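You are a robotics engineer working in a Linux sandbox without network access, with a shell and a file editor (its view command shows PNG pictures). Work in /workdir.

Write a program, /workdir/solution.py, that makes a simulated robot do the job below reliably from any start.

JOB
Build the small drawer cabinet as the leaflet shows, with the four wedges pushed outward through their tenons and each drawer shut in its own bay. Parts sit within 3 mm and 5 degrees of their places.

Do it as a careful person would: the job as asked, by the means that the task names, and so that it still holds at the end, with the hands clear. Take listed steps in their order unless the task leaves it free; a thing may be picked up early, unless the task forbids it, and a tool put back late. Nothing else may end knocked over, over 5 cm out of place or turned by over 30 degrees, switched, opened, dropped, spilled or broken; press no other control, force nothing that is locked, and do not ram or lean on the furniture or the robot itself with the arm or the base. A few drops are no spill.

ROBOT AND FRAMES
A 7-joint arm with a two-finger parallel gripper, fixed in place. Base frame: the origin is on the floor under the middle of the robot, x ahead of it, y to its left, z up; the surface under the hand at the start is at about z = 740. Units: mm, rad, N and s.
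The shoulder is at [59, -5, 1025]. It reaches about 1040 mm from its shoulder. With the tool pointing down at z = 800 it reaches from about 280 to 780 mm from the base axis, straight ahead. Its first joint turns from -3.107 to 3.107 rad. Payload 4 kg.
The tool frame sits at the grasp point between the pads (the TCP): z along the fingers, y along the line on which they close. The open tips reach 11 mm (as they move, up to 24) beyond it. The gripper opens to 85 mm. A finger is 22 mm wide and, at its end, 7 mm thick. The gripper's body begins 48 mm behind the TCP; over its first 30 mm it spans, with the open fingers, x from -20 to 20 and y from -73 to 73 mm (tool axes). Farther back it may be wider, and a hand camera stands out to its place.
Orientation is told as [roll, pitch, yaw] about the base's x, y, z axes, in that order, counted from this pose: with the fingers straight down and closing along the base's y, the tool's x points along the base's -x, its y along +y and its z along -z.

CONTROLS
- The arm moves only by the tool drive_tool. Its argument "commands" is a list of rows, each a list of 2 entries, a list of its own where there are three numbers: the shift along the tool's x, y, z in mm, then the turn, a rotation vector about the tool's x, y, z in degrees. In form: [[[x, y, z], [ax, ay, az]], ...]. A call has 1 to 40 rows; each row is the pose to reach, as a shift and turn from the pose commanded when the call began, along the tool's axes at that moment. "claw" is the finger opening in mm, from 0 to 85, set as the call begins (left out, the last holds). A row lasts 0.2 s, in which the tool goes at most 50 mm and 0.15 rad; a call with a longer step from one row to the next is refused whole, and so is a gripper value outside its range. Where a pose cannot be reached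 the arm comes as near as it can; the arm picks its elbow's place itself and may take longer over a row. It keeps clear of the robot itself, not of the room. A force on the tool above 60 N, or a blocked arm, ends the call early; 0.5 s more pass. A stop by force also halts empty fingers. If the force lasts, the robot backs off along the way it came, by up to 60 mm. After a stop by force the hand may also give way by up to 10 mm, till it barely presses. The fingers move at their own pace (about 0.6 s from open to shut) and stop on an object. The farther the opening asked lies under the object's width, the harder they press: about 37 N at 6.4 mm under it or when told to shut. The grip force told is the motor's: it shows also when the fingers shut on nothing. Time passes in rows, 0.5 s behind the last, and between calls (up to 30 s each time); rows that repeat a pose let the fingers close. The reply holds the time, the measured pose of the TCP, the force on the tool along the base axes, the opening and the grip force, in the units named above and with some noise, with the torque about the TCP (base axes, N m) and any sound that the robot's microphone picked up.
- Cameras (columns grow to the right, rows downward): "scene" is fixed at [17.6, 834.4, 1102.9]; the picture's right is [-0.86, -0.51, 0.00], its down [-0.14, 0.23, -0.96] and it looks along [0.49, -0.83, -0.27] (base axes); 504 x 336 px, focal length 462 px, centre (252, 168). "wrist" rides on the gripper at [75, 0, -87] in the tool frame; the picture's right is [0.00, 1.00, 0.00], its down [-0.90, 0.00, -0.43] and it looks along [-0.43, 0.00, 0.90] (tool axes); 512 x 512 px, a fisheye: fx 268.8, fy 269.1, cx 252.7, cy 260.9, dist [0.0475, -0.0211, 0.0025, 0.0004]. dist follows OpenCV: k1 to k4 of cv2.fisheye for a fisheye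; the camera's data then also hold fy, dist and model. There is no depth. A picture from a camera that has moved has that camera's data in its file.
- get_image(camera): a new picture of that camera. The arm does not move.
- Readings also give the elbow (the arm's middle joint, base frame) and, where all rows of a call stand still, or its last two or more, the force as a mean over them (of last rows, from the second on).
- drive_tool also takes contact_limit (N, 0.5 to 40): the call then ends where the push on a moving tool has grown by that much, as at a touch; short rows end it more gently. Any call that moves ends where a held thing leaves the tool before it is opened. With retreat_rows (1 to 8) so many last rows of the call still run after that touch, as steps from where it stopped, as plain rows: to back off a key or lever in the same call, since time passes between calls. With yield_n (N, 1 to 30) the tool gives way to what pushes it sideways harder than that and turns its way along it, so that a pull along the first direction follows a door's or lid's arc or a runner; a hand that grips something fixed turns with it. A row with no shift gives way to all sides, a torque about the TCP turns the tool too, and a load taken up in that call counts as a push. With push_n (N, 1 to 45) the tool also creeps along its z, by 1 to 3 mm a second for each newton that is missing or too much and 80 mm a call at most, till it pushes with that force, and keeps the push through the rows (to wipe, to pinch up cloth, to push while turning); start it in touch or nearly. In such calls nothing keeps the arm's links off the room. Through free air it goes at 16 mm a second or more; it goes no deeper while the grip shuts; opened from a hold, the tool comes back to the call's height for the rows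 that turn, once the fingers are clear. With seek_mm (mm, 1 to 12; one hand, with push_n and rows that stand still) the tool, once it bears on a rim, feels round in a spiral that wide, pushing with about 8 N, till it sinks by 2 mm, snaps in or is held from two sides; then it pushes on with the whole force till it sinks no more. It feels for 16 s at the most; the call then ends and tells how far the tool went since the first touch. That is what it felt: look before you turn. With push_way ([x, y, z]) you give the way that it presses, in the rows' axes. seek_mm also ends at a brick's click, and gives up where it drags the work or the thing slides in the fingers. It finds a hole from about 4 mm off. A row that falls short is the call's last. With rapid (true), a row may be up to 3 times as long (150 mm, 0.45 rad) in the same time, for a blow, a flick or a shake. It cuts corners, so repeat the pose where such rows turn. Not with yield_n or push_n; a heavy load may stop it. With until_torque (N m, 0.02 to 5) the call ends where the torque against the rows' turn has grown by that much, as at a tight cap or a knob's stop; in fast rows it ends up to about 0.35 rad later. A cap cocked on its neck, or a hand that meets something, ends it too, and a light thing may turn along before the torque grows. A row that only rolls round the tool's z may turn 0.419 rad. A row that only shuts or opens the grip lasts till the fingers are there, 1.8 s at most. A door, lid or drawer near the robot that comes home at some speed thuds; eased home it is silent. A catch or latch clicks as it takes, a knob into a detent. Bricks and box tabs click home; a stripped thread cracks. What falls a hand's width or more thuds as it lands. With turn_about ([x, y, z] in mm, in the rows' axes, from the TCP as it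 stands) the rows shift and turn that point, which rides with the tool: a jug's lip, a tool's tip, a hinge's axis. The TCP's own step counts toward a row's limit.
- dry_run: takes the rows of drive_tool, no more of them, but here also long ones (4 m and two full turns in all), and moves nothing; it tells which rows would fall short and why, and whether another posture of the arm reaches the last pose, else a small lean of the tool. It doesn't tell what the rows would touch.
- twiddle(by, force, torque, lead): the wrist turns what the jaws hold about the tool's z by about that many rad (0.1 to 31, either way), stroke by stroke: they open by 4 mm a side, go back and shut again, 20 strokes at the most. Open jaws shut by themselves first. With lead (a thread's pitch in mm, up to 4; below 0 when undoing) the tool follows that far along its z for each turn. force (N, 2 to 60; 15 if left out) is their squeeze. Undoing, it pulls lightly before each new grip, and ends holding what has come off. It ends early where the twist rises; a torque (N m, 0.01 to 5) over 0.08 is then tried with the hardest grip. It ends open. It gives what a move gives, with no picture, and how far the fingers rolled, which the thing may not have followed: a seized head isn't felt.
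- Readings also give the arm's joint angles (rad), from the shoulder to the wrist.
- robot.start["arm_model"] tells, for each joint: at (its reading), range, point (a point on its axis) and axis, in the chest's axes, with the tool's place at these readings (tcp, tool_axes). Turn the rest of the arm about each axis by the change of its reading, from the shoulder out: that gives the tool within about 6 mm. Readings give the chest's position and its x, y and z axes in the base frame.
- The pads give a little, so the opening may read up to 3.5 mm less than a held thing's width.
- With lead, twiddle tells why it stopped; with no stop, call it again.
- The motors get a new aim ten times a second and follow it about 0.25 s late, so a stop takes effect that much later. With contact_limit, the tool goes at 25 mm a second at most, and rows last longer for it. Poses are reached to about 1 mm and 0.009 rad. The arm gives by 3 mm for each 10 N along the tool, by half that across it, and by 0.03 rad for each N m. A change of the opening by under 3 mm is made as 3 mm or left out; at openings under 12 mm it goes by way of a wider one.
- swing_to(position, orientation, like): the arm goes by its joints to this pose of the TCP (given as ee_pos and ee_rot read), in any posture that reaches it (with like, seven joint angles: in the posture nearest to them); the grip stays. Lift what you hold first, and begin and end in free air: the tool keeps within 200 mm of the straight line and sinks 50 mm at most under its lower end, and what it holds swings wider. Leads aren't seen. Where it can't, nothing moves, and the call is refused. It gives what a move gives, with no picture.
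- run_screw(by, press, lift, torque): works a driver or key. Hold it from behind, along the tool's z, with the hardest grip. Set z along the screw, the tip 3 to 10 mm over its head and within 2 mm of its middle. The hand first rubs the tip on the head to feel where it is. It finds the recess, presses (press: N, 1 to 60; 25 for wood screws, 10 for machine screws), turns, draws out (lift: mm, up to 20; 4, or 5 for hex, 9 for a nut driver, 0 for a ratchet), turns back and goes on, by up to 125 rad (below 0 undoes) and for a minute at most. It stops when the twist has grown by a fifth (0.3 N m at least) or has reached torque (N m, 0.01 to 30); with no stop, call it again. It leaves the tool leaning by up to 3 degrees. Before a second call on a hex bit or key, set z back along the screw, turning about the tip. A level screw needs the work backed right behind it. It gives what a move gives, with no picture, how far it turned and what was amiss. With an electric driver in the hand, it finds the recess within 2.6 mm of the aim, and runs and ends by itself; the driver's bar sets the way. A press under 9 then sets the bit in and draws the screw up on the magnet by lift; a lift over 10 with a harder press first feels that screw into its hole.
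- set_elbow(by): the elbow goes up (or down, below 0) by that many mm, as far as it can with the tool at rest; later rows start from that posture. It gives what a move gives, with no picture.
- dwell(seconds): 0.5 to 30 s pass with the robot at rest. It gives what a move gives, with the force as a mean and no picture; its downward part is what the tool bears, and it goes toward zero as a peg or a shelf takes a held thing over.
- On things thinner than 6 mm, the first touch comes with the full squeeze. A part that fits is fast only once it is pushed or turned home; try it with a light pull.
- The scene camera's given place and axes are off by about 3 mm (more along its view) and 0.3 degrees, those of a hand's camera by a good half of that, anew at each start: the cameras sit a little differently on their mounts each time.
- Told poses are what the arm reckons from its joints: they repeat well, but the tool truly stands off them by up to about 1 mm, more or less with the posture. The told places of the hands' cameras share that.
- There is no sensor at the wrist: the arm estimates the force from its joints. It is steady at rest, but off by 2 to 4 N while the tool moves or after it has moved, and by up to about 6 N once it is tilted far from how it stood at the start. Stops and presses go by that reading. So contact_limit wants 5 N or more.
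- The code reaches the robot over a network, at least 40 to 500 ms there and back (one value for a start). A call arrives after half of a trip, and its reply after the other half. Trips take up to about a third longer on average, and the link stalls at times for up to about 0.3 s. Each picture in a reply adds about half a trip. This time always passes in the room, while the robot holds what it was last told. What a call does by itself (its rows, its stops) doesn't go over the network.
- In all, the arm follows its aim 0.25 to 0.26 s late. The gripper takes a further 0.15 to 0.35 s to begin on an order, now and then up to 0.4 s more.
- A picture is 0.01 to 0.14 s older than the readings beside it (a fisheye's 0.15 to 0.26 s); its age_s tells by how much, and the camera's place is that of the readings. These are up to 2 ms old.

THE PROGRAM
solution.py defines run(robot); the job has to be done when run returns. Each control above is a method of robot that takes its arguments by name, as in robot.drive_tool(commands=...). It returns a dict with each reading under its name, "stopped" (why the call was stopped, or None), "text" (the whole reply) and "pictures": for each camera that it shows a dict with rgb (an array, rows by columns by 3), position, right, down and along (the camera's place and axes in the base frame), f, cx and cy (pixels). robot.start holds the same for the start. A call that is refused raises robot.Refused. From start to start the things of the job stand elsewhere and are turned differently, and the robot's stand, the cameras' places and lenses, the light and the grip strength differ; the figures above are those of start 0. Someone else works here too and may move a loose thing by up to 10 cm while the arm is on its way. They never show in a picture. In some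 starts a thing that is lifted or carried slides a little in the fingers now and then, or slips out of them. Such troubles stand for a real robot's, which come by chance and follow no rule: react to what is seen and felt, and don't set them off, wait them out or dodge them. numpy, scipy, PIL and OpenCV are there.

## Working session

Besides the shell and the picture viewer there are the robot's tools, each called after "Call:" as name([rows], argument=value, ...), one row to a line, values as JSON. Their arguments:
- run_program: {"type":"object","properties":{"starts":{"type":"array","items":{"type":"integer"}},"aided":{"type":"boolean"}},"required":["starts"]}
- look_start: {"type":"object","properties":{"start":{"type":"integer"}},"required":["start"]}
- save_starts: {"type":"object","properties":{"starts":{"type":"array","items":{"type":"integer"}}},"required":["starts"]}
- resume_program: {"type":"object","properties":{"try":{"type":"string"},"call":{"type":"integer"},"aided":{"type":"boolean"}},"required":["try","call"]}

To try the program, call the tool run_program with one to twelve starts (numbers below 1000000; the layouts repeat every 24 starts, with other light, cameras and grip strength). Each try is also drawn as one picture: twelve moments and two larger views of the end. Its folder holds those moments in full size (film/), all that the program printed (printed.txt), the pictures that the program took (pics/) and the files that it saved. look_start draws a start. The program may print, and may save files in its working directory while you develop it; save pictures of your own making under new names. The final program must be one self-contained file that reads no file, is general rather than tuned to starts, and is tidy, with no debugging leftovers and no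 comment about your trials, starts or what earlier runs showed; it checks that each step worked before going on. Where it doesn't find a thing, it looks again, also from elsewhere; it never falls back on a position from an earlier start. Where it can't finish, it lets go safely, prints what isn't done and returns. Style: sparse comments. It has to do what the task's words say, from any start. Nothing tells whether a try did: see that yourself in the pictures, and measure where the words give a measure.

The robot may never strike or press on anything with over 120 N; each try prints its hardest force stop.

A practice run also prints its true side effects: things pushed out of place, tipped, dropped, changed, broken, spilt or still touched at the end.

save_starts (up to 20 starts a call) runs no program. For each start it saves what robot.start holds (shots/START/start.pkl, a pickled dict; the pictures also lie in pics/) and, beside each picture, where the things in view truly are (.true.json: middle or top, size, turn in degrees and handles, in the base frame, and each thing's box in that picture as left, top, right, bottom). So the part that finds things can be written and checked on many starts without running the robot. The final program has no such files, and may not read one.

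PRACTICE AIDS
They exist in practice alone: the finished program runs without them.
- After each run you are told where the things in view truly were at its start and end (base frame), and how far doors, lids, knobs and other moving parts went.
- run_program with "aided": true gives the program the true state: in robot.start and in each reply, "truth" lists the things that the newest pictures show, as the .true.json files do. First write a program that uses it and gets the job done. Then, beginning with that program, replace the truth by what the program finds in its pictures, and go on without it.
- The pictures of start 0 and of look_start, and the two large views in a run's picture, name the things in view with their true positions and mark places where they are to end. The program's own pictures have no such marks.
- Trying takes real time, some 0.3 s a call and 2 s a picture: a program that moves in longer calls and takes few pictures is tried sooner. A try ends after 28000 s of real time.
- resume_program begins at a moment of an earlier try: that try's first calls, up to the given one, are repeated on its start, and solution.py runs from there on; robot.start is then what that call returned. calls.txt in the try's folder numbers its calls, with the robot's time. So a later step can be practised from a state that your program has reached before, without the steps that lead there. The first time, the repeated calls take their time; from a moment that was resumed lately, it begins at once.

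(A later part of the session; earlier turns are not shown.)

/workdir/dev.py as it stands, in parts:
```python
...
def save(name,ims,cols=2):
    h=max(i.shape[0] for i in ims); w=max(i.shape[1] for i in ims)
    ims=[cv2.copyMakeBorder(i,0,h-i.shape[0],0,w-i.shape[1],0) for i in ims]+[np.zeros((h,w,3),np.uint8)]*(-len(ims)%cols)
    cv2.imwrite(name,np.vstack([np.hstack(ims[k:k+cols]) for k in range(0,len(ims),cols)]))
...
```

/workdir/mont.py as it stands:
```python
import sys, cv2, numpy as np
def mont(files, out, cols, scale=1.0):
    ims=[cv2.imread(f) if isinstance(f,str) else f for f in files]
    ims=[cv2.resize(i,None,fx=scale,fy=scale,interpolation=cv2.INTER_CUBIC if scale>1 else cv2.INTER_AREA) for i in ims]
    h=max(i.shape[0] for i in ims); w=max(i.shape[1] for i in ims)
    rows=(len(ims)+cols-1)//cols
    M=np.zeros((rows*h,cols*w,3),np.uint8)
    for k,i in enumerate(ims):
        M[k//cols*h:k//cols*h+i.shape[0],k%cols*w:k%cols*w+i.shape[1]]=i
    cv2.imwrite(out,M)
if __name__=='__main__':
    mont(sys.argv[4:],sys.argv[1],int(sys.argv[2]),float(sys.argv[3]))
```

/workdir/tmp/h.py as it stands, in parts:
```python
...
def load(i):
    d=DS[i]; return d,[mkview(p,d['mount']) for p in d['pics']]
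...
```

```bash
cd /workdir && cat src/g_job.py
```

```text
# ---------------------------------------------------------------- the job

# how far a part that was let go may lie from its seat: along and about its own axes
LEEWAY = {'divider': ((2, 6, 7), (7, 1.5, 1.5)), 'back': ((1.5, 1.5, 12), (1, 1, 0.5)),
          'top': ((1.5, 1.5, 10), (4, 3, 0.5))}

Fitted = namedtuple('Fitted', 'thing grip turn')


class Builder(Worker):
    def __init__(self, robot):
        super().__init__(robot)
        self.done, self.fitted, self.seat, self.plan = 0, {}, SEATS[0], None
        self.site, self.view, self.sight, self.agrees = None, None, 0.0, True

    def seat_for(self, thing):
        return [seat for seat in (*SEATS, self.seat) if seat.kind == thing.kind][-1]

    def fetch(self, thing, site):
        """Lays a thing where it is in no one's way and can be taken to its seat, or a step nearer to that."""
        spot = self.layout.spot(thing, self.seat_for(thing), site)
        if not spot:
            way_out = not thing.racked and self.layout.way_out(thing)
            if not way_out:
                raise Trouble(f'there is no way to move the {thing.kind} on')
            self.drag(thing, *way_out)
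            return self.inspect(thing)
        T, grip = spot
        note('fetch', thing.kind, pose(inv(self.layout.room) @ thing.T), pose(inv(self.layout.room) @ T), tool_state(thing.T @ grip.T), grip.width)  # dbg
        self.carry(thing, grip, T)

    def clear_away(self, things, site):
        for thing in things:
            self.inspect(thing)
            self.fetch(thing, site)

    def place_plinth(self):
        layout, plinth = self.layout, self.layout.cabinet
        self.update()
        self.inspect(plinth)
        if not layout.fallen(plinth) and layout.site_price(plinth.T) + layout.hindrance(plinth.T) < 14:
            return
        _, site, grip = layout.site()
        if grip is None:
            raise Trouble('there is no good place for the plinth')
        note('site', pose(inv(layout.room) @ site))  # dbg
        crowd = [thing for thing in layout.trapped(site) if layout.can_pick(thing, layout.solids(thing))]
        if crowd:
            self.clear_away(crowd, site)
            self.inspect(plinth)
        self.carry(plinth, grip, site)
        self.inspect(plinth)
        if layout.fallen(plinth):
            raise Trouble('the plinth does not lie flat')

    def lay_out(self):
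        """Fetches the loose parts that the cabinet would hem in later."""
        layout, site = self.layout, self.layout.cabinet.T
        self.update()
        for thing in [t for t in layout.things if not t.racked and t is not layout.cabinet]:
            seat = self.seat_for(thing)
            if seat is not self.seat and not layout.can_pick(thing, layout.later(thing, site, seat)):
                if layout.spot(thing, seat, site):
                    self.clear_away([thing], site)

    def choose(self, seat):
        """The thing for a seat, looked at from near by, with the grip and the turn to put it in with."""
        layout, site = self.layout, self.layout.cabinet.T
        loose = [t for t in layout.things if not t.racked and t is not layout.cabinet]
        crowd = layout.crowd(layout.way_in(site, seat), 6, layout.cabinet) + [t for t in loose if layout.fallen(t)]
        queue = [t for t in crowd if t.kind == seat.kind] or layout.queue(seat.kind, site)
        thing = min(queue, key=lambda t: (layout.cheapest(t.T, site, seat, layout.solids(t)) == np.inf,
                                          not layout.can_pick(t, layout.solids(t))))
        self.clear_away([t for t in dict.fromkeys(crowd) if t is not thing], site)
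        for _ in range(6):
            self.inspect(thing)
            plans = layout.plans(thing.T, site, seat, layout.solids(thing))
            if plans:
                return Fitted(thing, *plans[0][1:])
            T = thing.T if thing.racked else None
            if not thing.racked and layout.cheapest(None, site, seat, layout.solids(thing)) < np.inf:
                self.fetch(thing, site)
                continue
            blockers = [t for t in loose if t is not thing
                        and layout.cheapest(T, site, seat, layout.solids(thing, t)) < np.inf]
            if not blockers and layout.cheapest(T, site, seat, layout.solids(thing, *loose)) < np.inf:
                blockers = sorted((t for t in loose if t is not thing),
                                  key=lambda t: np.linalg.norm(t.centre - (site @ seat.T if T is None else T)[:3, 3]))
            if blockers:
                self.clear_away(blockers[:1], site)
            else:
                self.fetch(thing, site)
        raise Trouble(f'the {seat.name} is out of reach')

    def see_cabinet(self, view):
        """Measures the cabinet in a close picture. Tells whether it is about where it was."""
        cabinet = self.layout.cabinet
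        cover = self.layout.cover(cabinet)
        fit = Fit([view], cabinet.shape, cabinet.T, spread(0.9, 0.9, 0.3, 0, 0, 0.25), cover, (0, 0, 0), False)
        wide = Fit([view], cabinet.shape, cabinet.T, spread(13, 13, 0.3, 0, 0, 4), cover, (0, 0, 0))
        note('cabinet', round(fit.score, 2), round(wide.score, 2), fit.count, pose(inv(cabinet.T) @ fit.T)[[0, 1, 2, 5]], pose(inv(cabinet.T) @ wide.T)[[0, 1, 5]], versus(cabinet, fit.T))  # dbg
        if fit.count < 60:
            return True
        near = np.less(apart(cabinet.T, wide.T), (3.5, 1.2)).all()
        if near and wide.count > 200 and wide.score > max(0.55, fit.score + 0.1):
            fit, cabinet.T = wide, level(wide.T, cabinet.T)
        if fit.score < max(0.3, 0.7 * wide.score):
            return False
        self.site = fit.T
        return True

    def overlook(self, thing, earlier=(), side=(0, -0.6, 0.8)):
        """Measures the cabinet from the front and above, looking at one of its parts."""
        cabinet = self.layout.cabinet
        view = self.watch(thing, 250, earlier, side=cabinet.T[:3, :3] @ side)
        cover = self.layout.cover(cabinet)
        fit = Fit([view], cabinet.shape, cabinet.T, spread(10, 10, 0, 0, 0, 3), cover, (0, 0, 0))
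        note('overlook', round(fit.score, 2), fit.count, pose(inv(cabinet.T) @ fit.T)[[0, 1, 5]], versus(cabinet, fit.T))  # dbg
        if fit.score < (0.31 if np.less(apart(cabinet.T, fit.T), (2.5, 0.8)).all() else 0.4):
            starts = [cabinet.T @ frame((x, y, 0), yaw) for x, y, yaw in grid(*[span(-100, 100, 40)] * 2, (-14, 0, 14))]
            fit = max((Fit([view], cabinet.shape, T, spread(22, 22, 0, 0, 0, 8), cover, (0, 0, 0)) for T in starts),
                      key=lambda fit: fit.score * (fit.count > 100))
            if fit.score < 0.4:
                raise Trouble('the cabinet is not where it was')
        cabinet.T = self.site = fit.T
        self.review(view, thing, self.held, cabinet)
        return view

    def measure(self):
        """Looks at the held part and the cabinet."""
        self.check_grip()
        self.view = self.arm.look()
        self.sight = self.see_held(self.view)
        self.agrees = self.see_cabinet(self.view)

    def tool_for(self, T):
        """The tool's pose with the held part at a pose in the plinth's frame."""
        return self.site @ T @ frame(yaw=self.plan.turn) @ inv(self.hold)

    def square_wedge(self, seat):
        """Lays the held wedge on the top and grips it afresh, so that it lies flat."""
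        arm = self.arm
        low = self.tool_for(shifted(seat.T, seat.ready))
        arm.move(shifted(low, 12 * Z), 12)
        arm.drive(line(arm.aim, low, 3) + [low], contact_limit=7.0)
        self.check_grip()
        T = arm.tool @ self.hold
        arm.claw(release_opening(self.grip))
        T = level(T, self.site @ seat.T)
        arm.drive([T @ self.grip.T] * 2)
        arm.claw(0)
        self.hold = self.gripped = shifted(inv(self.grip.T), (inv(arm.tool) @ T @ self.grip.T)[:3, 3] * (1, 0, 1))

    def push(self, seat, poses, step, limit):
        """Takes the held part through poses in the plinth's frame. Returns how far it stays short of the last."""
        arm = self.arm
        lean = (arm.tool - arm.aim)[:3, :3] @ self.hold[:3, 3]
        stops = [arm.aim] + [shifted(self.tool_for(T), -lean) for T in poses]
        rows = [T for A, B in zip(stops, stops[1:]) for T in line(A, B, step)]
        through = arm.drive(rows + rows[-1:], contact_limit=limit)
        self.measure()
        missing = (poses[-1] - inv(self.site) @ self.held.T)[:3, 3]
        note('pushed', through, 'F', arm.force, 'missing', missing, 'lean', lean, versus(self.held))  # dbg
        return missing @ seat.way

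    def enter(self, seat, offset, trust):
        """One go at the seat, from where the part waits. Tells whether it went in."""
        arm, poses = self.arm, [shifted(T, offset) for T in entry_poses(seat)]
        self.measure()
        if not (self.agrees or trust):
            return False
        if seat.kind == 'wedge':
            self.square_wedge(seat)
        arm.move(self.tool_for(poses[0]), 14)
        self.measure()
        if self.has_slid(self.view):
            note('SLID')  # dbg
            self.droop = 15.0
            raise Trouble(f'the {seat.name} has slid in the fingers')
        if not (self.agrees or trust):
            return False
        arm.move(self.tool_for(poses[0]), 8)
        note('ready', seat.name, pose(inv(self.tool_for(poses[0])) @ arm.tool), 'F', arm.force)  # dbg
        sight, trust = self.sight, trust or seat.way[2]
        if poses[1:]:
            short = self.push(seat, poses[1:], 2.0, 9.0)
            if seat.kind == 'back' and self.sight < 0.6 * sight:
                self.droop = 15.0
                raise Trouble('the back has turned in the fingers')
            if short > 3 or not (self.agrees or trust):
                return False
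        short = self.push(seat, [shifted(seat.T, seat.free + 1.2 * seat.way)], 4.5 if poses[1:] else 2.0, 12.0)
        if seat.kind == 'divider' and short > 11:
            self.droop = short + 8
            raise Trouble(f'the {seat.name} hangs too low in the fingers')
        return short < (9 if seat.kind in EDGE_ON else 3) and (self.agrees or trust)

    def back_out(self, seat):
        """Draws the hand back along the way in, to where the part waits."""
        arm, axes = self.arm, self.site[:3, :3]
        offset = (inv(self.site) @ arm.tool @ self.hold - seat.T)[:3, 3]
        depth = (offset - seat.ready) @ seat.way
        if depth > 0.5:
            arm.move(shifted(arm.aim, -axes @ seat.way * depth), 6)
        if np.linalg.norm(offset - seat.wait) > 6:
            arm.move(shifted(arm.aim, axes @ (seat.wait - seat.ready)), 14)

    def put_in(self, seat):
        """Tries the held part in its seat, a little to each side where it doesn't go in at once."""
        cabinet, across, trust = self.layout.cabinet, np.cross(seat.way, Y if seat.kind == 'wedge' else X), False
        for a, b in [(0, 0), (0, 0), (0, 0), (1, 1), (-1, -1), (1, -1), (-1, 1)][:3 if seat.kind in EDGE_ON else 7]:
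            self.site = cabinet.T
            then = [self.tool_for(T) for T in (entry_poses(seat)[0], shifted(seat.T, seat.free + seat.way))]
            self.go(self.tool_for(shifted(seat.T, seat.wait)), then)
            try:
                if self.enter(seat, 0.9 * (a * across + b * np.cross(across, seat.way)), trust):
                    return self.release(seat)
            except Trouble:
                if self.gripping():
                    self.back_out(seat)
                    self.arm.move(shifted(self.arm.aim, Z * self.droop), 12)
                raise
            note('MISS', self.agrees)  # dbg
            self.back_out(seat)
            if not (self.agrees and seat.way[2]):
                before = cabinet.T
                self.overlook(cabinet)
                trust = not self.agrees and apart(before, cabinet.T, seat.T[:3, 3])[0] < 2.5
        raise Trouble(f'the {seat.name} does not go in')

    def release(self, seat):
        ways = {'shelf': (0, -14, 44), 'back': (0, 0, 72), **dict.fromkeys(DRAWERS, (0, -40, 30))}
        way = ways.get(seat.kind, Z * max(self.grip.away[2], 45))
        self.fitted[seat.index], self.held.racked = self.plan, False
        self.let_go(self.site[:3, :3] @ way)

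    def shut(self, thing, seat):
        """Pushes a drawer or a shelf home with the fingertips."""
        layout, arm = self.layout, self.arm
        site = layout.cabinet.T
        out = min(0.0, (inv(site) @ thing.T)[1, 3] - seat.T[1, 3])
        for grip in layout.pushers(site, seat, layout.solids(thing)):
            start, end = (site @ seat.T @ shifted(grip.T, Y * y) for y in (out - 24, 0.8))
            if self.reach(start, [end], grip.width):
                note('shut', tool_state(grip.T), grip.width, out)  # dbg
                arm.drive(line(arm.aim, end, 4) + [end], contact_limit=14.0)
                arm.move(shifted(end, -35 * site[:3, 1]), 12)
                thing.T = site @ seat.T
                return
        raise Trouble(f'the {seat.name} cannot be pushed home')

    def is_seated(self, seat):
        """Looks whether a part sits in its place. One that two pictures show elsewhere gets that pose."""
        (thing, _, turn), views, along = self.fitted[seat.index], [], np.abs(seat.way @ seat.T[:3, :3])
        side = (-0.55 if seat.T[0, 3] > 0 else 0.55, -0.4, 0.75) if seat.kind == 'divider' else (0, -0.6, 0.8)
        shifts, turns = LEEWAY.get(seat.kind, (1.5 + 9 * along, (1, 1, 1)))
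        for _ in range(2):
            views.append(self.overlook(thing, views, side))
            site, cover = self.layout.cabinet.T, self.layout.cover(thing)
            home = site @ seat.T @ frame(yaw=turn)
            fit = Fit(views[-1:], thing.shape, home, spread(1, 1, 1, 0.7, 0.7, 0.7), cover, coarse=False)
            loose = Fit(views[-1:], thing.shape, shifted(home, -5 * site[:3, :3] @ seat.way),
                        spread(*shifts, *turns), cover)
            note('seated', seat.name, round(fit.score, 2), round(loose.score, 2), fit.count, pose(inv(home) @ fit.T), pose(inv(home) @ loose.T), versus(thing, home))  # dbg
            if fit.score > 0.33 and (loose.score < fit.score + 0.12 or np.less(apart(home, loose.T), 2.2).all()):
                thing.T = home
                return True
        if loose.score < 0.36:
            thing.lost = True
            raise Trouble(f'the {seat.name} has left its place')
        thing.T = loose.T
        return False

    def secure(self, seat):
        """Sees to it that a part which was put in sits in its place."""
        thing, grip, _ = self.plan = self.fitted[seat.index]
        for _ in range(4):
            out = apart(thing.T, self.layout.cabinet.T @ seat.T)[0]
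            if out < 12 and self.is_seated(seat):
                return
            note('REDO' if out < 12 else 'open')  # dbg
            if seat.kind in PUSHED:
                self.shut(thing, seat)
            else:
                self.take(thing, grip._replace(opening=release_opening(grip)), squared=True)
                del self.fitted[seat.index]
                self.back_out(seat)
                self.put_in(seat)
        raise Trouble(f'the {seat.name} does not sit in its place')

    def build(self, seat):
        layout, self.seat = self.layout, seat
        if seat.index not in self.fitted:
            self.lay_out()
            thing, grip, turn = self.plan = self.choose(seat)
            note('==', seat.name, tool_state(thing.T @ grip.T), grip.opening, turn)  # dbg
            self.take(thing, grip)
            self.lift()
            self.put_in(seat)
        self.secure(seat)
        layout.things.remove(self.plan.thing)
        self.done = len(self.fitted)
        layout.cabinet.shape = STAGES[self.done]

    def recheck(self, seat):
        """Looks again at a part that may have crept out since it was put in."""
        layout, (thing, _, turn) = self.layout, self.fitted[seat.index]
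        thing.T = seat_pose(layout.cabinet.T, seat, turn, 0 * Z)
        layout.things.append(thing)
        layout.cabinet.shape = assembly(other for other in SEATS if other is not seat)
        self.insist(self.build, seat)

    def slots(self, thing):
        """The free places in the rack that a part fits in, and places on its way into the seat."""
        poses, seat = super().slots(thing), self.seat
        if self.plan and self.plan.thing is thing:
            poses += [seat_pose(self.layout.cabinet.T, seat, self.plan.turn, -seat.way * depth)
                      for depth in span(0, -seat.ready @ seat.way - 4, 7)[:1 if seat.way[2] else None]]
        return poses

    def in_rack(self, thing, T):
        return lean_of(T) < 10 and any(apart(T, slot)[0] < 25 for slot in super().slots(thing))

    def put_back(self):
        """Gets the held part out of the hand, onto the table or into the rack."""
        thing, layout = self.held, self.layout
        thing.T = self.arm.tool @ self.hold
        spot = thing.kind in ('divider', 'wedge', *PUSHED) and layout.spot(thing, self.seat_for(thing), layout.cabinet.T, self.grip)
        if not (spot and self.set_down(spot[0])):
            self.set_down(thing.origin)
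        thing.racked = self.in_rack(thing, thing.T)

    def recover(self):
        """After a step that failed: gets the hand empty, and finds out where things are."""
        if self.gripping():
            self.put_back()
        elif self.held:
            self.held.T, self.held.lost = self.arm.tool @ self.hold, True
            self.unwind()
            self.held = None
        thing = self.plan and self.plan.thing
        if thing and thing.lost:
            self.inspect(thing)
            self.fitted.pop(self.seat.index, None)
            if thing.racked and not self.in_rack(thing, thing.T):
                self.fitted[self.seat.index], thing.racked = self.plan, False
        self.update()
        if self.layout.cabinet.shape is not SHAPES['plinth'] or not self.layout.fallen(self.layout.cabinet):
            self.overlook(self.layout.cabinet)

    def insist(self, step, *args):
        for attempt in range(8):
            try:
                if attempt and step != self.survey:
                    self.recover()
                return step(*args)
            except (Trouble, self.arm.robot.Refused) as trouble:
                note('TROUBLE', trouble, [l.split()[-1] for l in traceback.format_exc().splitlines() if l.startswith('  File')][1:])  # dbg
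                reason = str(trouble)
        raise Failure(reason)

    def prepare(self):
        if resumed(self): return  # dbg
        self.calibrate()
        self.insist(self.survey)
        experiment(self)  # dbg
        self.insist(self.place_plinth)

    def work(self):
        self.prepare()
        while self.done < len(SEATS):
            if checkpoint(self): return  # dbg
            self.insist(self.build, SEATS[self.done])
        if checkpoint(self): return  # dbg
        for seat in SEATS:
            if seat.kind in ('wedge', *PUSHED):
                self.recheck(seat)

    def withdraw(self):
        """Leaves nothing in the hand, and the hand clear of everything."""
        with contextlib.suppress(Trouble, self.arm.robot.Refused):
            if self.gripping():
                self.put_back()
        with contextlib.suppress(Trouble, self.arm.robot.Refused):
            if self.gripping():
                self.set_down(self.held.origin)
        self.unwind()


def run(robot):
    builder = Builder(robot)
    try:
        builder.work()
    except (Failure, Trouble, robot.Refused) as reason:
        note('FAILED', reason)  # dbg
        print(f'Stopped: {reason}. Not done:', ', '.join(seat.name for seat in SEATS[builder.done:]) or 'the last check')
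    builder.withdraw()
```

```bash
cd /workdir && ls runs/032_start12 runs/032_start12/pics | head -40; sed -n 105,116p runs/032_start12/calls.txt | cut -c1-200; ./r trk.py 032_start12 back 0 300 | head -30; cat trk.py
```

```text
runs/032_start12:
calls.txt
film
film.png
log.pkl
notes.txt
pics
printed.txt
solution.py
state_00.pkl
state_01.pkl
state_02.pkl
state_03.pkl
state_04.pkl
state_05.pkl
state_06.pkl
state_07.pkl
state_08.pkl
state_09.pkl

runs/032_start12/pics:
000_scene.json
000_scene.png
000_wrist.json
000_wrist.png
004_wrist.json
004_wrist.png
006_wrist.json
006_wrist.png
008_wrist.json
008_wrist.png
011_wrist.json
011_wrist.png
013_wrist.json
013_wrist.png
016_wrist.json
016_wrist.png
018_wrist.json
018_wrist.png
021_wrist.json
105 251.4 s get_image
106 253.2 s drive_tool
107 253.3 s get_image
108 255.1 s drive_tool
109 259.2 s drive_tool
110 259.4 s get_image
111 266.9 s drive_tool
112 267.1 s get_image
113 268.5 s drive_tool
114 271.0 s drive_tool
115 275.3 s drive_tool
116 275.4 s get_image
0 start 0 [ 536.   88. 1002.] [0. 0. 0.] 85.0 [([585, 330, 822], -45, 0)]
102 drive_tool 248 [564. 350. 927.] [-0.   -0.26 -0.78] 5.9 [([585, 330, 882], -45, 0)]
104 drive_tool 251 [ 471.  277. 1050.] [ 0.   -0.26 -0.26] 5.9 [([499, 270, 1004], -15, 0)]
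106 drive_tool 253 [ 470.  264. 1045.] [ 0.   -0.23 -0.26] 5.9 [([497, 257, 998], -15, 2)]
109 drive_tool 259 [ 468.  266. 1022.] [ 0.   -0.26 -0.26] 5.9 [([496, 258, 977], -15, 0)]
111 drive_tool 267 [468. 266. 885.] [ 0.   -0.26 -0.26] 5.9 [([496, 259, 840], -15, 0)]
from dev import *
run,name,a,b=sys.argv[1],sys.argv[2],int(sys.argv[3]),int(sys.argv[4]); near=np.array(eval(sys.argv[5])) if len(sys.argv)>5 else None
log=pickle.load(open(f'runs/{run}/log.pkl','rb')); last=None
for n in range(a,min(b,len(log))):
    nm,kw,d=log[n]
    t=[([int(c) for c in t['centre']],int(t['yaw']),t['tilt']) for t in d.get('truth',[]) if name in t['name'] and (near is None or np.linalg.norm(t['centre']-near[:3])<near[3])]
    if t and (last is None or len(t)!=len(last) or np.abs(np.array([[*x[0],x[2]] for x in t])-np.array([[*x[0],x[2]] for x in last])).max()>1.5):
        print(n,nm,round(d.get('clock',0)),np.round(d.get('ee_pos',[0])),np.round(d.get('ee_rot',[0]),2),d.get('finger_gap'),t); last=t
```

```bash
cd /workdir && cat src/a_geom.py
```

```text
"""Builds the small drawer cabinet: plinth, sides, back, dividers, shelves, top, wedges, drawers."""
import contextlib
import copy
import functools
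import itertools
from collections import namedtuple

import cv2
import numpy as np
from scipy.ndimage import gaussian_filter1d
from scipy.spatial import cKDTree
from scipy.spatial.transform import Rotation

TABLE = 740.0
X, Y, Z = np.eye(3)
DOWN = np.diag([1.0, -1.0, -1.0])
READ_ZERO = np.diag([-1.0, 1.0, -1.0])
UPPER_ARM, FOREARM = 420.8, 314.4


# ---------------------------------------------------------------- geometry

def spin(vector):
    return Rotation.from_rotvec(vector).as_matrix()


def frame(pos=(0, 0, 0), yaw=0.0, rot=None):
    T = np.eye(4)
    T[:3, :3] = spin(Z * np.radians(yaw)) if rot is None else rot
    T[:3, 3] = pos
    return T


def inv(T):
    return frame(-T[:3, :3].T @ T[:3, 3], rot=T[:3, :3].T)


def apply(T, points):
    return np.asarray(points, float) @ T[:3, :3].T + T[:3, 3]


def shifted(T, shift):
    return frame(T[:3, 3] + shift, rot=T[:3, :3])


def nudged(T, step, pivot=(0, 0, 0)):
    """T moved by a shift and a rotation vector along its own axes, about a point of its own."""
    R = spin(step[3:6])
    return T @ frame(np.add(step[:3], pivot) - R @ pivot, rot=R)


def yaw_of(T):
    return np.degrees(np.arctan2(T[1, 0], T[0, 0]))


def level(T, ground):
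    """T set level, at the height of another pose."""
    return frame((*T[:2, 3], ground[2, 3]), yaw_of(T))


def lean_of(T, up=Z):
    return np.degrees(np.arccos(np.clip(T[2, :3] @ up, -1, 1)))


def apart(A, B, point=(0, 0, 0)):
    turn = Rotation.from_matrix(A[:3, :3].T @ B[:3, :3]).magnitude()
    return np.linalg.norm(apply(A, point) - apply(B, point)), np.degrees(turn)


def unit(v):
    return v / (np.linalg.norm(v, axis=-1, keepdims=True) + 1e-12)


def wrap(a):
    return (a + np.pi) % (2 * np.pi) - np.pi


def grid(*axes):
    return np.stack(np.meshgrid(*axes, indexing='ij'), -1).reshape(-1, len(axes)).astype(float)


def span(lo, hi, step):
    return np.linspace(lo, hi, int(np.ceil((hi - lo) / step - 1e-6)) + 1)


def corners_of(box):
    return grid(*np.reshape(box, (3, 2)))


def moved_balls(T, balls):
    return np.c_[apply(T, balls[:, :3]), balls[:, 3]]


class Boxes:
    """Oriented boxes, each given as (frame, (x0, x1, y0, y1, z0, z1))."""

    def __init__(self, items):
        limits = np.array([b for _, b in items], float).reshape(-1, 3, 2)
        frames = np.array([T for T, _ in items]).reshape(-1, 4, 4)
        self.axes = frames[:, :3, :3]
        self.half = (limits[:, :, 1] - limits[:, :, 0]) / 2
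        self.mid = np.einsum('nij,nj->ni', self.axes, limits.mean(2)) + frames[:, :3, 3]

    def local(self, points, pick=slice(None)):
        return (points[None] - self.mid[pick, None]) @ self.axes[pick]

    def distance(self, points, pick=slice(None)):
        q = np.abs(self.local(points, pick)) - self.half[pick, None]
        return np.sqrt((np.maximum(q, 0) ** 2).sum(-1)) + np.minimum(q.max(-1), 0)

    def clearance(self, balls, enough=30.0):
        """The smallest gap to balls given as rows of x, y, z, radius."""
        best = enough
        for chunk in np.array_split(balls, max(1, len(balls) // 300)):
            mid = chunk[:, :3].mean(0)
            reach = (np.linalg.norm(chunk[:, :3] - mid, axis=1) + chunk[:, 3]).max()
            pick = self.distance(mid[None])[:, 0] < reach + best
            if pick.any():
                best = min(best, (self.distance(chunk[:, :3], pick) - chunk[:, 3]).min())
        return best

    def hide(self, eye, points, grow=-0.25):
        """Which points can't be seen from the eye."""
        if not len(self.mid) or not len(points):
            return np.zeros(len(points), bool)
        origin = self.local(eye[None])
        way = self.local(points) - origin + 1e-9
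        half = self.half[:, None] + grow
        a, b = (-half - origin) / way, (half - origin) / way
        enter, leave = np.minimum(a, b).max(-1), np.maximum(a, b).min(-1)
        return ((enter < leave) & (enter < 1) & (leave > 0)).any(0)


# ---------------------------------------------------------------- the gripper

def finger_joints(gap):
    """In the tool's y, z: the pivots and ends of one finger's links, and how far its tip reaches."""
    a = np.arcsin((gap / 2 - 5.5) / 57)
    pivot, crank = np.array([12.7, -77.5]), np.array([30.6, -84.0])
    knuckle = pivot + 57 * np.array([np.sin(a), np.cos(a)])
    outer = crank + 32.5 * np.array([np.cos(0.5 - a), np.sin(0.5 - a)])
    return pivot, knuckle, knuckle + (19.5, -5), outer, crank, knuckle[1] + 45


def tip_reach(gap):
    return finger_joints(gap)[-1]


def finger_links(gap):
    """Bars of one finger: two ends in y, z, half the thickness and half the width."""
    pivot, knuckle, heel, outer, crank, tip = finger_joints(gap)
    face = gap / 2
    return [((face + 3.25, tip - 3.25), (face + 3.25, tip - 34), 3.25, 11),
            ((face + 9.5, tip - 10), (face + 9.5, tip - 42), 3.5, 7.5),
            (knuckle, pivot, 6.5, 19), (knuckle, heel, 6.5, 14), (heel, outer, 7, 14), (outer, crank, 8, 8)]


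def gripper_boxes(tool, gap):
    boxes = [(tool, (-20, 20, -22, 22, -85, -50)), (tool, (-20, 20, -40, 40, -110, -74))]
    for (a, b, r, width), side in itertools.product(finger_links(min(gap, 85)), (-1, 1)):
        y, z = np.subtract(b, a) * (side, 1)
        bar = frame((0, side * a[0], a[1]), rot=spin(X * np.arctan2(z, y)))
        boxes.append((tool @ bar, (-width, width, -r, np.hypot(y, z) + r, -r, r)))
    return boxes


@functools.lru_cache(None)
def gripper_balls(gap):
    balls = []
    for a, b, r, width in finger_links(gap):
        steps = span(0, 1, 1.7 * r / np.linalg.norm(np.subtract(b, a)))
        for t, x in grid(steps, span(r - width, width - r, 1.9 * r)):
            y, z = np.add(a, t * np.subtract(b, a))
            balls += [(x, y, z, r), (x, -y, z, r)]
    balls += [(x, y, -62, 11) for x in (-8, 8) for y in (-12, 0, 12)]
    balls += [(0, y, -85, 20) for y in (-23, 0, 23)]
    balls += [(26 * np.cos(a), 26 * np.sin(a), -115, 14) for a in np.arange(10) * np.pi / 5]
    balls += [(0, 0, -z, 42) for z in range(140, 330, 25)]
    balls += [(-45, y, -z, 12) for y in (-9, 9) for z in (94, 107, 120)]
    balls += [(x, y, z, 10) for x, z in ((74, -102), (87, -97), (80, -114), (93, -109)) for y in (-6, 6)]
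    balls += [(55, 0, -120, 11)] + [(x, y, -150, 21) for x in (52, 80) for y in (-27, 0, 27)]
    return np.array(balls, float)


# ---------------------------------------------------------------- the parts

class Shape:
    """Solid boxes and sampled edges. A pale edge is brighter on its face's side."""

    def __init__(self, *boxes, step=4.0):
        self.boxes, self.step, self.samples, self.lines = list(boxes), step, np.zeros((0, 13)), set()
        self.limits = np.array(boxes, float).reshape(-1, 3, 2)
        self.lo, self.hi = self.limits[:, :, 0].min(0), self.limits[:, :, 1].max(0)
        self.middle, self.size = (self.lo + self.hi) / 2, np.linalg.norm(self.hi - self.lo)
        self.corners = np.vstack([corners_of(box) for box in boxes])

    def edge(self, a, b, normal, pale=False):
        """Seen from outside, the face lies to the left of the way from a to b."""
        self.lines |= {(tuple(a), tuple(b)), (tuple(b), tuple(a))}
        a, b = np.array(a, float), np.array(b, float)
        length = np.linalg.norm(b - a)
        count = max(4, round(length / self.step))
        along = unit(b - a)
        rest = np.r_[along, np.cross(along, normal), normal, pale]
        ends = min(1.5, length / 4) / length
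        rows = [np.r_[a + t * (b - a), rest] for t in np.linspace(ends, 1 - ends, count)]
        self.samples = np.vstack([self.samples, rows])

    def face(self, points, normal, pale=False, hole=False, skip=()):
        points = np.array(points, float)
        following = np.roll(points, -1, 0)
        forward = (np.cross(points, following).sum(0) @ normal > 0) != hole
        for k, (a, b) in enumerate(zip(points, following)):
            if k not in skip:
                self.edge(*((a, b) if forward else (b, a)), normal, pale)

    def flat(self, x0, x1, y0, y1, z, **how):
        self.face([(x0, y0, z), (x1, y0, z), (x1, y1, z), (x0, y1, z)], Z, **how)

    def prism(self, profile, x0, x1, skip=()):
        """A profile in y, z, given anticlockwise, drawn out along x."""
        for x, normal in ((x0, -X), (x1, X)):
            self.face([(x, *p) for p in profile], normal, skip=skip)
        for k, (a, b) in enumerate(zip(profile, profile[1:] + profile[:1])):
            if k not in skip:
                normal = unit(np.array([0.0, b[1] - a[1], a[0] - b[0]]))
                self.face([(x0, *a), (x1, *a), (x1, *b), (x0, *b)], normal)

    def block(self, x0, x1, y0, y1, z0, z1, skip=()):
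        self.prism([(y0, z0), (y1, z0), (y1, z1), (y0, z1)], x0, x1, skip)

    @functools.lru_cache(None)
    def balls(self):
        balls = []
        for limits in self.limits:
            r = min(6.0, np.ptp(limits, axis=1).min() / 2)
            centres = grid(*[span(lo + r, hi - r, 16) for lo, hi in limits])
            balls.append(np.c_[centres, np.full(len(centres), r)])
        return np.vstack(balls)


def joined(pieces):
    """One shape from pieces given as (shape, frame), turned by right angles only."""
    s = Shape(*[np.sort(apply(T, np.reshape(box, (3, 2)).T), 0).T.ravel() for shape, T in pieces for box in shape.boxes])
    for shape, T in pieces:
        rows = shape.samples.copy()
        rows[:, :12] = (rows[:, :12].reshape(-1, 3) @ T[:3, :3].T).reshape(-1, 12)
        rows[:, :3] += T[:3, 3]
        s.samples = np.vstack([s.samples, rows])
    return s


def plinth_shape():
    s = Shape((-125, 125, -55, 55, 0, 24))
    s.flat(-125, 125, -55, 55, 24, pale=True)
    for k in (-1, 1):
        s.flat(105 * k - 6.4, 105 * k + 6.4, -25.4, 25.4, 24, pale=True, hole=True)
        s.flat(34.5 * k - 4.9, 34.5 * k + 4.9, -38.9, 33.9, 24, pale=True, hole=True)
    return s


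def side_shape(inward):
    """The origin lies between the shoulders; the grooved face looks along inward times x."""
    s = Shape((-6, 6, -45, 45, 0, 151.2), (-6, 6, -25, 25, -14, 0),
              (-6, 6, -33, -7, 151.2, 186), (-6, 6, 7, 33, 151.2, 186), step=5)
    half = [(25, -12), (25, 0), (45, 0), (45, 151.2), (33, 151.2), (33, 184), (7, 184), (7, 151.2)]
    s.prism(half + [(-y, z) for y, z in half[::-1]], -6, 6, skip=(5, 9, 15))
    for x, y in grid((-6, 6), (-20, 20)):
        s.face([(x, y - 5.4, 162.2), (x, y + 5.4, 162.2), (x, y + 5.4, 176), (x, y - 5.4, 176)], X * x / 6, hole=True)
    return grooved(s, inward)


def grooved(s, inward):
    for y0, y1, z0, z1 in ((-45, 33.6, 41.6, 51.4), (-45, 33.6, 96.6, 106.4), (33.6, 40.4, 0, 151.2)):
        corners = [(6 * inward, y, z) for y, z in ((y0, z0), (y1, z0), (y1, z1), (y0, z1))]
        s.face(corners, X * inward, hole=True, skip=(1, 3) if z0 else (0, 2))
    return s


def back_shape():
    s = Shape((-103.5, 103.5, -3, 3, 0, 151), step=6)
    s.block(-103.5, 103.5, -3, 3, 0.7, 150.6)
    return s


def divider_shape():
    s = Shape((-4.5, 4.5, -36, 36, 0, 49), step=3)
    s.block(-4.5, 4.5, -36, 36, 0.7, 48.3)
    return s


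def shelf_shape():
    s = Shape((-103.5, 103.5, -39, 39, 0, 9), (-96, 96, -39, -33, 9, 23))
    for k in (-1, 1):
        corners = [(k * x, y, 9) for x, y in ((4.9, -33), (4.9, 33), (103.5, 33), (103.5, -39))]
        s.face(corners, Z, pale=True, skip=(1, 3))
        s.face([(k * x, y, 7.5) for x, y in ((7, 39), (100, 39), (100, 0))], Z, pale=True, skip=(1, 2))
    s.flat(-96, 96, -39, -33, 23)
    s.face([(-96, -39, 9), (96, -39, 9), (96, -39, 23), (-96, -39, 23)], -Y, skip=(0, 2))
    s.face([(-96, -33, 9), (96, -33, 9), (96, -33, 23), (-96, -33, 23)], Y, skip=(2,))
    s.edge((-103.5, -39, 0), (103.5, -39, 0), -Y)
    return s


def top_shape():
    s = Shape((-125, 125, -55, 55, 0, 12), (-33, 33, -6, 6, 12, 44), (-22, 22, -6, 6, 44, 58))
    s.flat(-125, 125, -55, 55, 12, pale=True)
    for x, y in grid((-105, 105), (-20, 20)):
        s.flat(x - 6.4, x + 6.4, y - 13.4, y + 13.4, 12, pale=True, hole=True)
    return s


def wedge_shape():
    """The tip points along y."""
    s = Shape((-5, 5, -24, -8, 0, 14), (-5, 5, -8, 8, 0, 11.7), (-5, 5, 8, 24, 0, 8.5), step=2.5)
    s.face([(-5, 20, 9.6), (-5, -24, 16), (5, -24, 16), (5, 20, 9.6)], unit(np.array([0, 7, 48])), skip=(3,))
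    s.face([(-5, -24, 0), (5, -24, 0), (5, -24, 16), (-5, -24, 16)], -Y, skip=(2,))
    s.face([(-5, 20, 0), (-5, -24, 0), (5, -24, 0), (5, 20, 0)], -Z, skip=(3,))
    s.edge((4, 24, 9), (-4, 24, 9), Z)
    s.edge((4, 24, 0.7), (-4, 24, 0.7), Y)
    for k in (-1, 1):
        s.face([(5 * k, y, z) for y, z in ((-24, 0), (20, 0), (20, 9.6), (-24, 16))], X * k, skip=(1, 2))
    return s


def fallen_wedge_shape():
    """With the edges that show only from the side or from below."""
    s = Shape(*wedge_shape().boxes, step=2.5)
    s.prism([(-24, 0), (22, 0), (22, 9), (-24, 16)], -5, 5, skip=(1,))
    tip = [(4, 24, 7.8), (-4, 24, 7.8), (-4, 24, 1), (4, 24, 1)]
    for a, b, normal in zip(tip, tip[1:] + tip[:1], (Z, -X, -Z, X)):
        s.edge(a, b, normal)
    return s


def fallen_drawer_shape():
    s = Shape(*drawer_shape().boxes, step=3)
    s.block(-29, 29, -39, 38, 0, 40)
    s.flat(-25, 25, -33, 35, 40, hole=True)
    return s


def drawer_shape():
    s = Shape((-29, -25, -39, 38, 0, 40), (25, 29, -39, 38, 0, 40), (-29, 29, -39, -33, 0, 40),
              (-28, 28, 35, 39, 0, 39), (-29, 29, -39, 38, 0, 4), (-6, 6, -55, -39, 11, 23), step=3)
    s.face([(-29, 35, 40), (-29, -39, 40), (29, -39, 40), (29, 35, 40)], Z, skip=(3,))
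    s.flat(-25, 25, -33, 35, 40, hole=True)
    s.face([(-29, -39, 0), (29, -39, 0), (29, 38, 0), (-29, 38, 0)], -Z)
    s.edge((27, 39, 38.6), (-27, 39, 38.6), Z)
    for k in (-1, 1):
        s.face([(29 * k, y, z) for y, z in ((-39, 0), (37, 0), (37, 40), (-39, 40))], X * k, skip=(2,))
    s.face([(x, -39, z) for x, z in ((-29, 0), (29, 0), (29, 40), (-29, 40))], -Y, skip=(2,))
    return s


def stand_shape(length, width, height):
    s = Shape((-length / 2, length / 2, -width / 2, width / 2, 0, height), step=6)
    s.flat(-length / 2, length / 2, -width / 2, width / 2, height)
    return s


def foot_shape(x):
    """The short edge under one end of the back."""
    s = Shape(*SHAPES['back'].boxes, step=0.6)
    s.edge((x, -2, 0), (x, 2, 0), X * np.sign(x))
    return s


def pads_shape():
    """The pads of the open fingers, in the tool's frame."""
    s = Shape((-10, 10, 45, 48, -25, 8), (-10, 10, -48, -45, -25, 8), step=1)
    for k in (-1, 1):
        s.face([(11, k * y, z) for y, z in ((43.95, 8.05), (49.1, 8.05), (49.1, -25.9), (43.95, -25.9))], X)
        s.face([(x, k * 42.6, z) for x, z in ((10, 11.6), (-11, 11.45), (-11, -23))], -k * Y, skip=(2,))
    return s


DRAWERS = ('blue drawer', 'red drawer', 'yellow drawer')
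SHAPES = {'plinth': plinth_shape(), 'left side': side_shape(1), 'right side': side_shape(-1), 'back': back_shape(),
          'divider': divider_shape(), 'shelf': shelf_shape(), 'top': top_shape(), 'wedge': wedge_shape(),
          'rack': stand_shape(280, 104, 24), 'holder': stand_shape(140, 40, 28), **dict.fromkeys(DRAWERS, drawer_shape())}
STANDS = [('rack', frame()), ('holder', frame((295, 73, 0)))]
RACKED = [('left side', frame((-117, 0, 24))), ('right side', frame((-67, 0, 24))), ('back', frame((295, 73, 6))),
          *[('divider', frame((x, 0, 10))) for x in (-15, 29, 73, 117)]]
SHAPES['kit'] = joined([(SHAPES[kind], T) for kind, T in STANDS + RACKED])
FALLEN = {**SHAPES, 'wedge': fallen_wedge_shape(), **dict.fromkeys(DRAWERS, fallen_drawer_shape())}
GROOVES = {kind: grooved(Shape(*SHAPES[kind].boxes), inward) for kind, inward in (('left side', 1), ('right side', -1))}
FEET = [foot_shape(x) for x in (-103.5, 103.5)]
EDGE_ON = ('back', 'divider')


def rests(kind, *rolls):
    """The poses in which a part can rest on the plane z = 0, with its middle over the origin."""
    poses = [frame(rot=spin(np.radians(roll) * unit(axis))) for axis, roll in rolls]
    points = [apply(T, SHAPES[kind].corners) for T in poses]
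    return [shifted(T, -np.r_[(p.min(0) + p.max(0))[:2] / 2, p[:, 2].min()]) for T, p in zip(poses, points)]


UPRIGHT, ON_SIDE = (Z, 0), [(Y, 90), (Y, -90)]
RESTS = {kind: rests(kind, *rolls) for kinds, rolls in (
    (('plinth', 'shelf', 'top'), [UPRIGHT]), (('left side', 'right side'), ON_SIDE), (('back',), [UPRIGHT]),
    (('divider',), [UPRIGHT, (Y, 90), (X, 90)]), (('wedge',), [UPRIGHT, *ON_SIDE, (X, 188.3)]),
    (DRAWERS, [UPRIGHT, *ON_SIDE, (X, -90), (X, 180)])) for kind in kinds}
```

```bash
cd /workdir && ls runs/032_start12/pics | grep -E '^1(0[5-9]|1[0-9]|2[0-9]).*png' ; ./r - <<'E'
from PIL import Image
import glob
fs=[f'runs/032_start12/pics/{n}_wrist.png' for n in ('107','110','112','116')]
ims=[Image.open(f).resize((768,768)) for f in fs]
W=Image.new('RGB',(1536,1536))
for i,im in enumerate(ims): W.paste(im,((i%2)*768,(i//2)*768))
W.save('tmp/v.png')
E
```

```text
108_wrist.png
110_wrist.png
113_wrist.png
118_wrist.png
120_wrist.png
122_wrist.png
126_wrist.png
128_wrist.pngTraceback (most recent call last):
  File "<stdin>", line 4, in <module>
    fp = builtins.open(filename, "rb")
FileNotFoundError: [Errno 2] No such file or directory: 'runs/032_start12/pics/107_wrist.png'
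```

```bash
cd /workdir && ./r - <<'E'
from PIL import Image
import glob
fs=[f'runs/032_start12/pics/{n}_wrist.png' for n in ('108','110','113','118')]
ims=[Image.open(f).resize((700,700)) for f in fs]
W=Image.new('RGB',(1400,1400))
for i,im in enumerate(ims): W.paste(im,((i%2)*700,(i//2)*700))
W.save('tmp/v.png')
E
```

```text
(no output)
```

View /workdir/tmp/v.png

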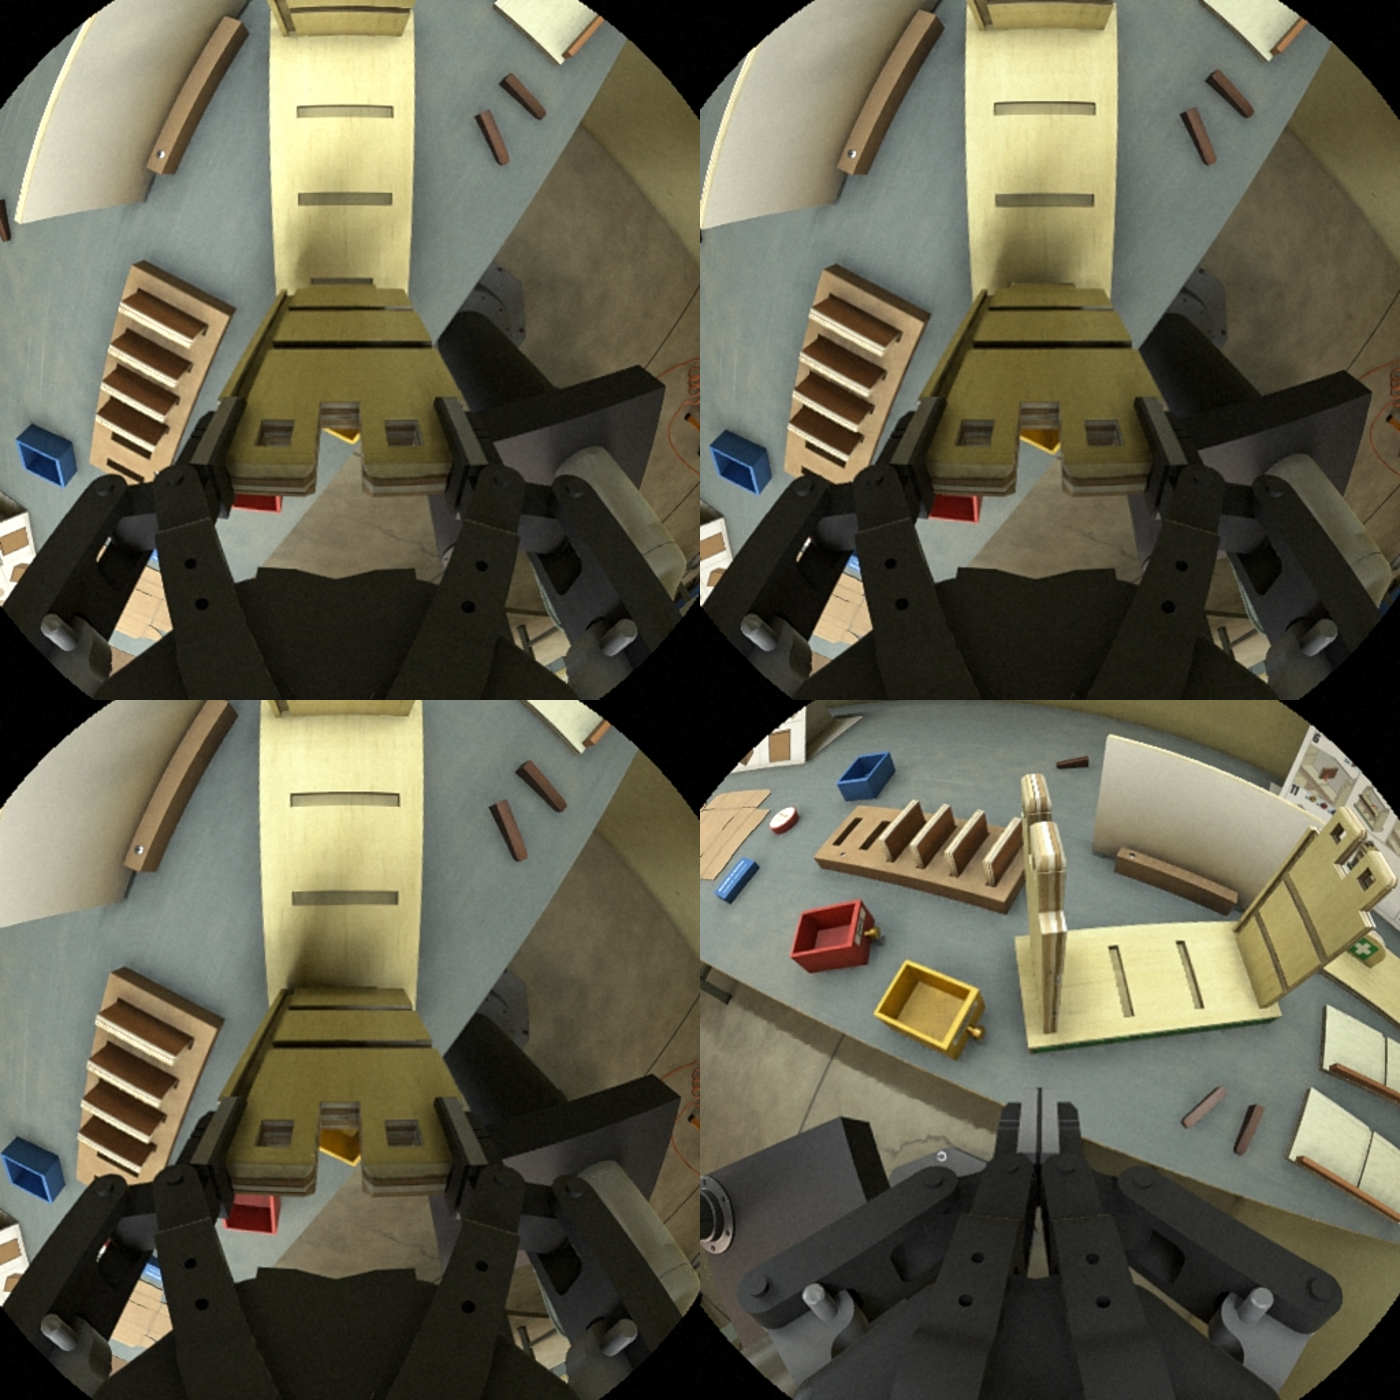

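```bash
cd /workdir && grep -n "def runpics" -A14 dev.py; ./r - <<'E'
from dev import *
import json,glob
log=pickle.load(open('runs/032_start12/log.pkl','rb'))
n=0
idx=[i for i,(nm,kw,d) in enumerate(log) if nm=='get_image']
print(idx[:60])
print([f[-13:-10] for f in sorted(glob.glob('runs/032_start12/pics/*_wrist.png'))][:62])
E
```

```text
97:def runpics(run):
98-    """log index -> (file, picture data, gap, truth), without loading pictures"""
99-    L=pickle.load(open(f'runs/{run}/log.pkl','rb')); fs=sorted(glob.glob(f'runs/{run}/pics/*_wrist.png'))
100-    pos=np.array([json.load(open(f[:-4]+'.json'))['position'] for f in fs]); num=np.array([int(os.path.basename(f).split('_')[0]) for f in fs]); gap=85; out={}
101-    for i,(n,kw,d) in enumerate(L):
102-        gap=d.get('finger_gap',gap)
103-        if n=='get_image' and 'wrist' in d.get('pictures',{}):
104-            p=d['pictures']['wrist']; k=(np.abs(pos-p['position']).sum(1)+abs(num-i)*1e-3).argmin(); out[i+1]=(fs[k],p,gap,d.get('truth'))
105-    return out,L
106-def mkview(pic,mount):
107-    q=dict(pic[1]); q['rgb']=cv2.imread(pic[0])[:,:,::-1]; v=View(q,HAND_EYE,pic[2],mount); v.file=pic[0]; v.truth=pic[3] if len(pic)>3 else None; return v
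[3, 5, 7, 9, 11, 13, 15, 17, 19, 22, 24, 27, 29, 34, 40, 43, 46, 51, 59, 62, 67, 69, 72, 76, 78, 80, 85, 87, 90, 94, 96, 98, 101, 103, 105, 107, 110, 112, 116, 119, 122, 127, 129, 132, 136, 138, 140, 145, 147, 150, 154, 156, 158, 164, 166, 169, 171, 175, 178, 180]
['000', '004', '006', '008', '011', '013', '016', '018', '021', '024', '028', '031', '035', '038', '044', '052', '056', '060', '067', '077', '081', '087', '089', '092', '097', '099', '102', '108', '110', '113', '118', '120', '122', '126', '128', '130', '132', '136', '138', '143', '146', '149', '155', '158', '161', '165', '167', '170', '175', '178', '181', '185', '187', '190', '196', '198', '201', '204', '208', '211', '213', '219']
```

```bash
cd /workdir && ./r - <<'E'
from PIL import Image
import glob
fs=[f'runs/032_start12/pics/{n}_wrist.png' for n in ('132','136','138','143')]
ims=[Image.open(f).resize((700,700)) for f in fs]
W=Image.new('RGB',(1400,1400))
for i,im in enumerate(ims): W.paste(im,((i%2)*700,(i//2)*700))
W.save('tmp/v.png')
E
```

```text
(no output)
```

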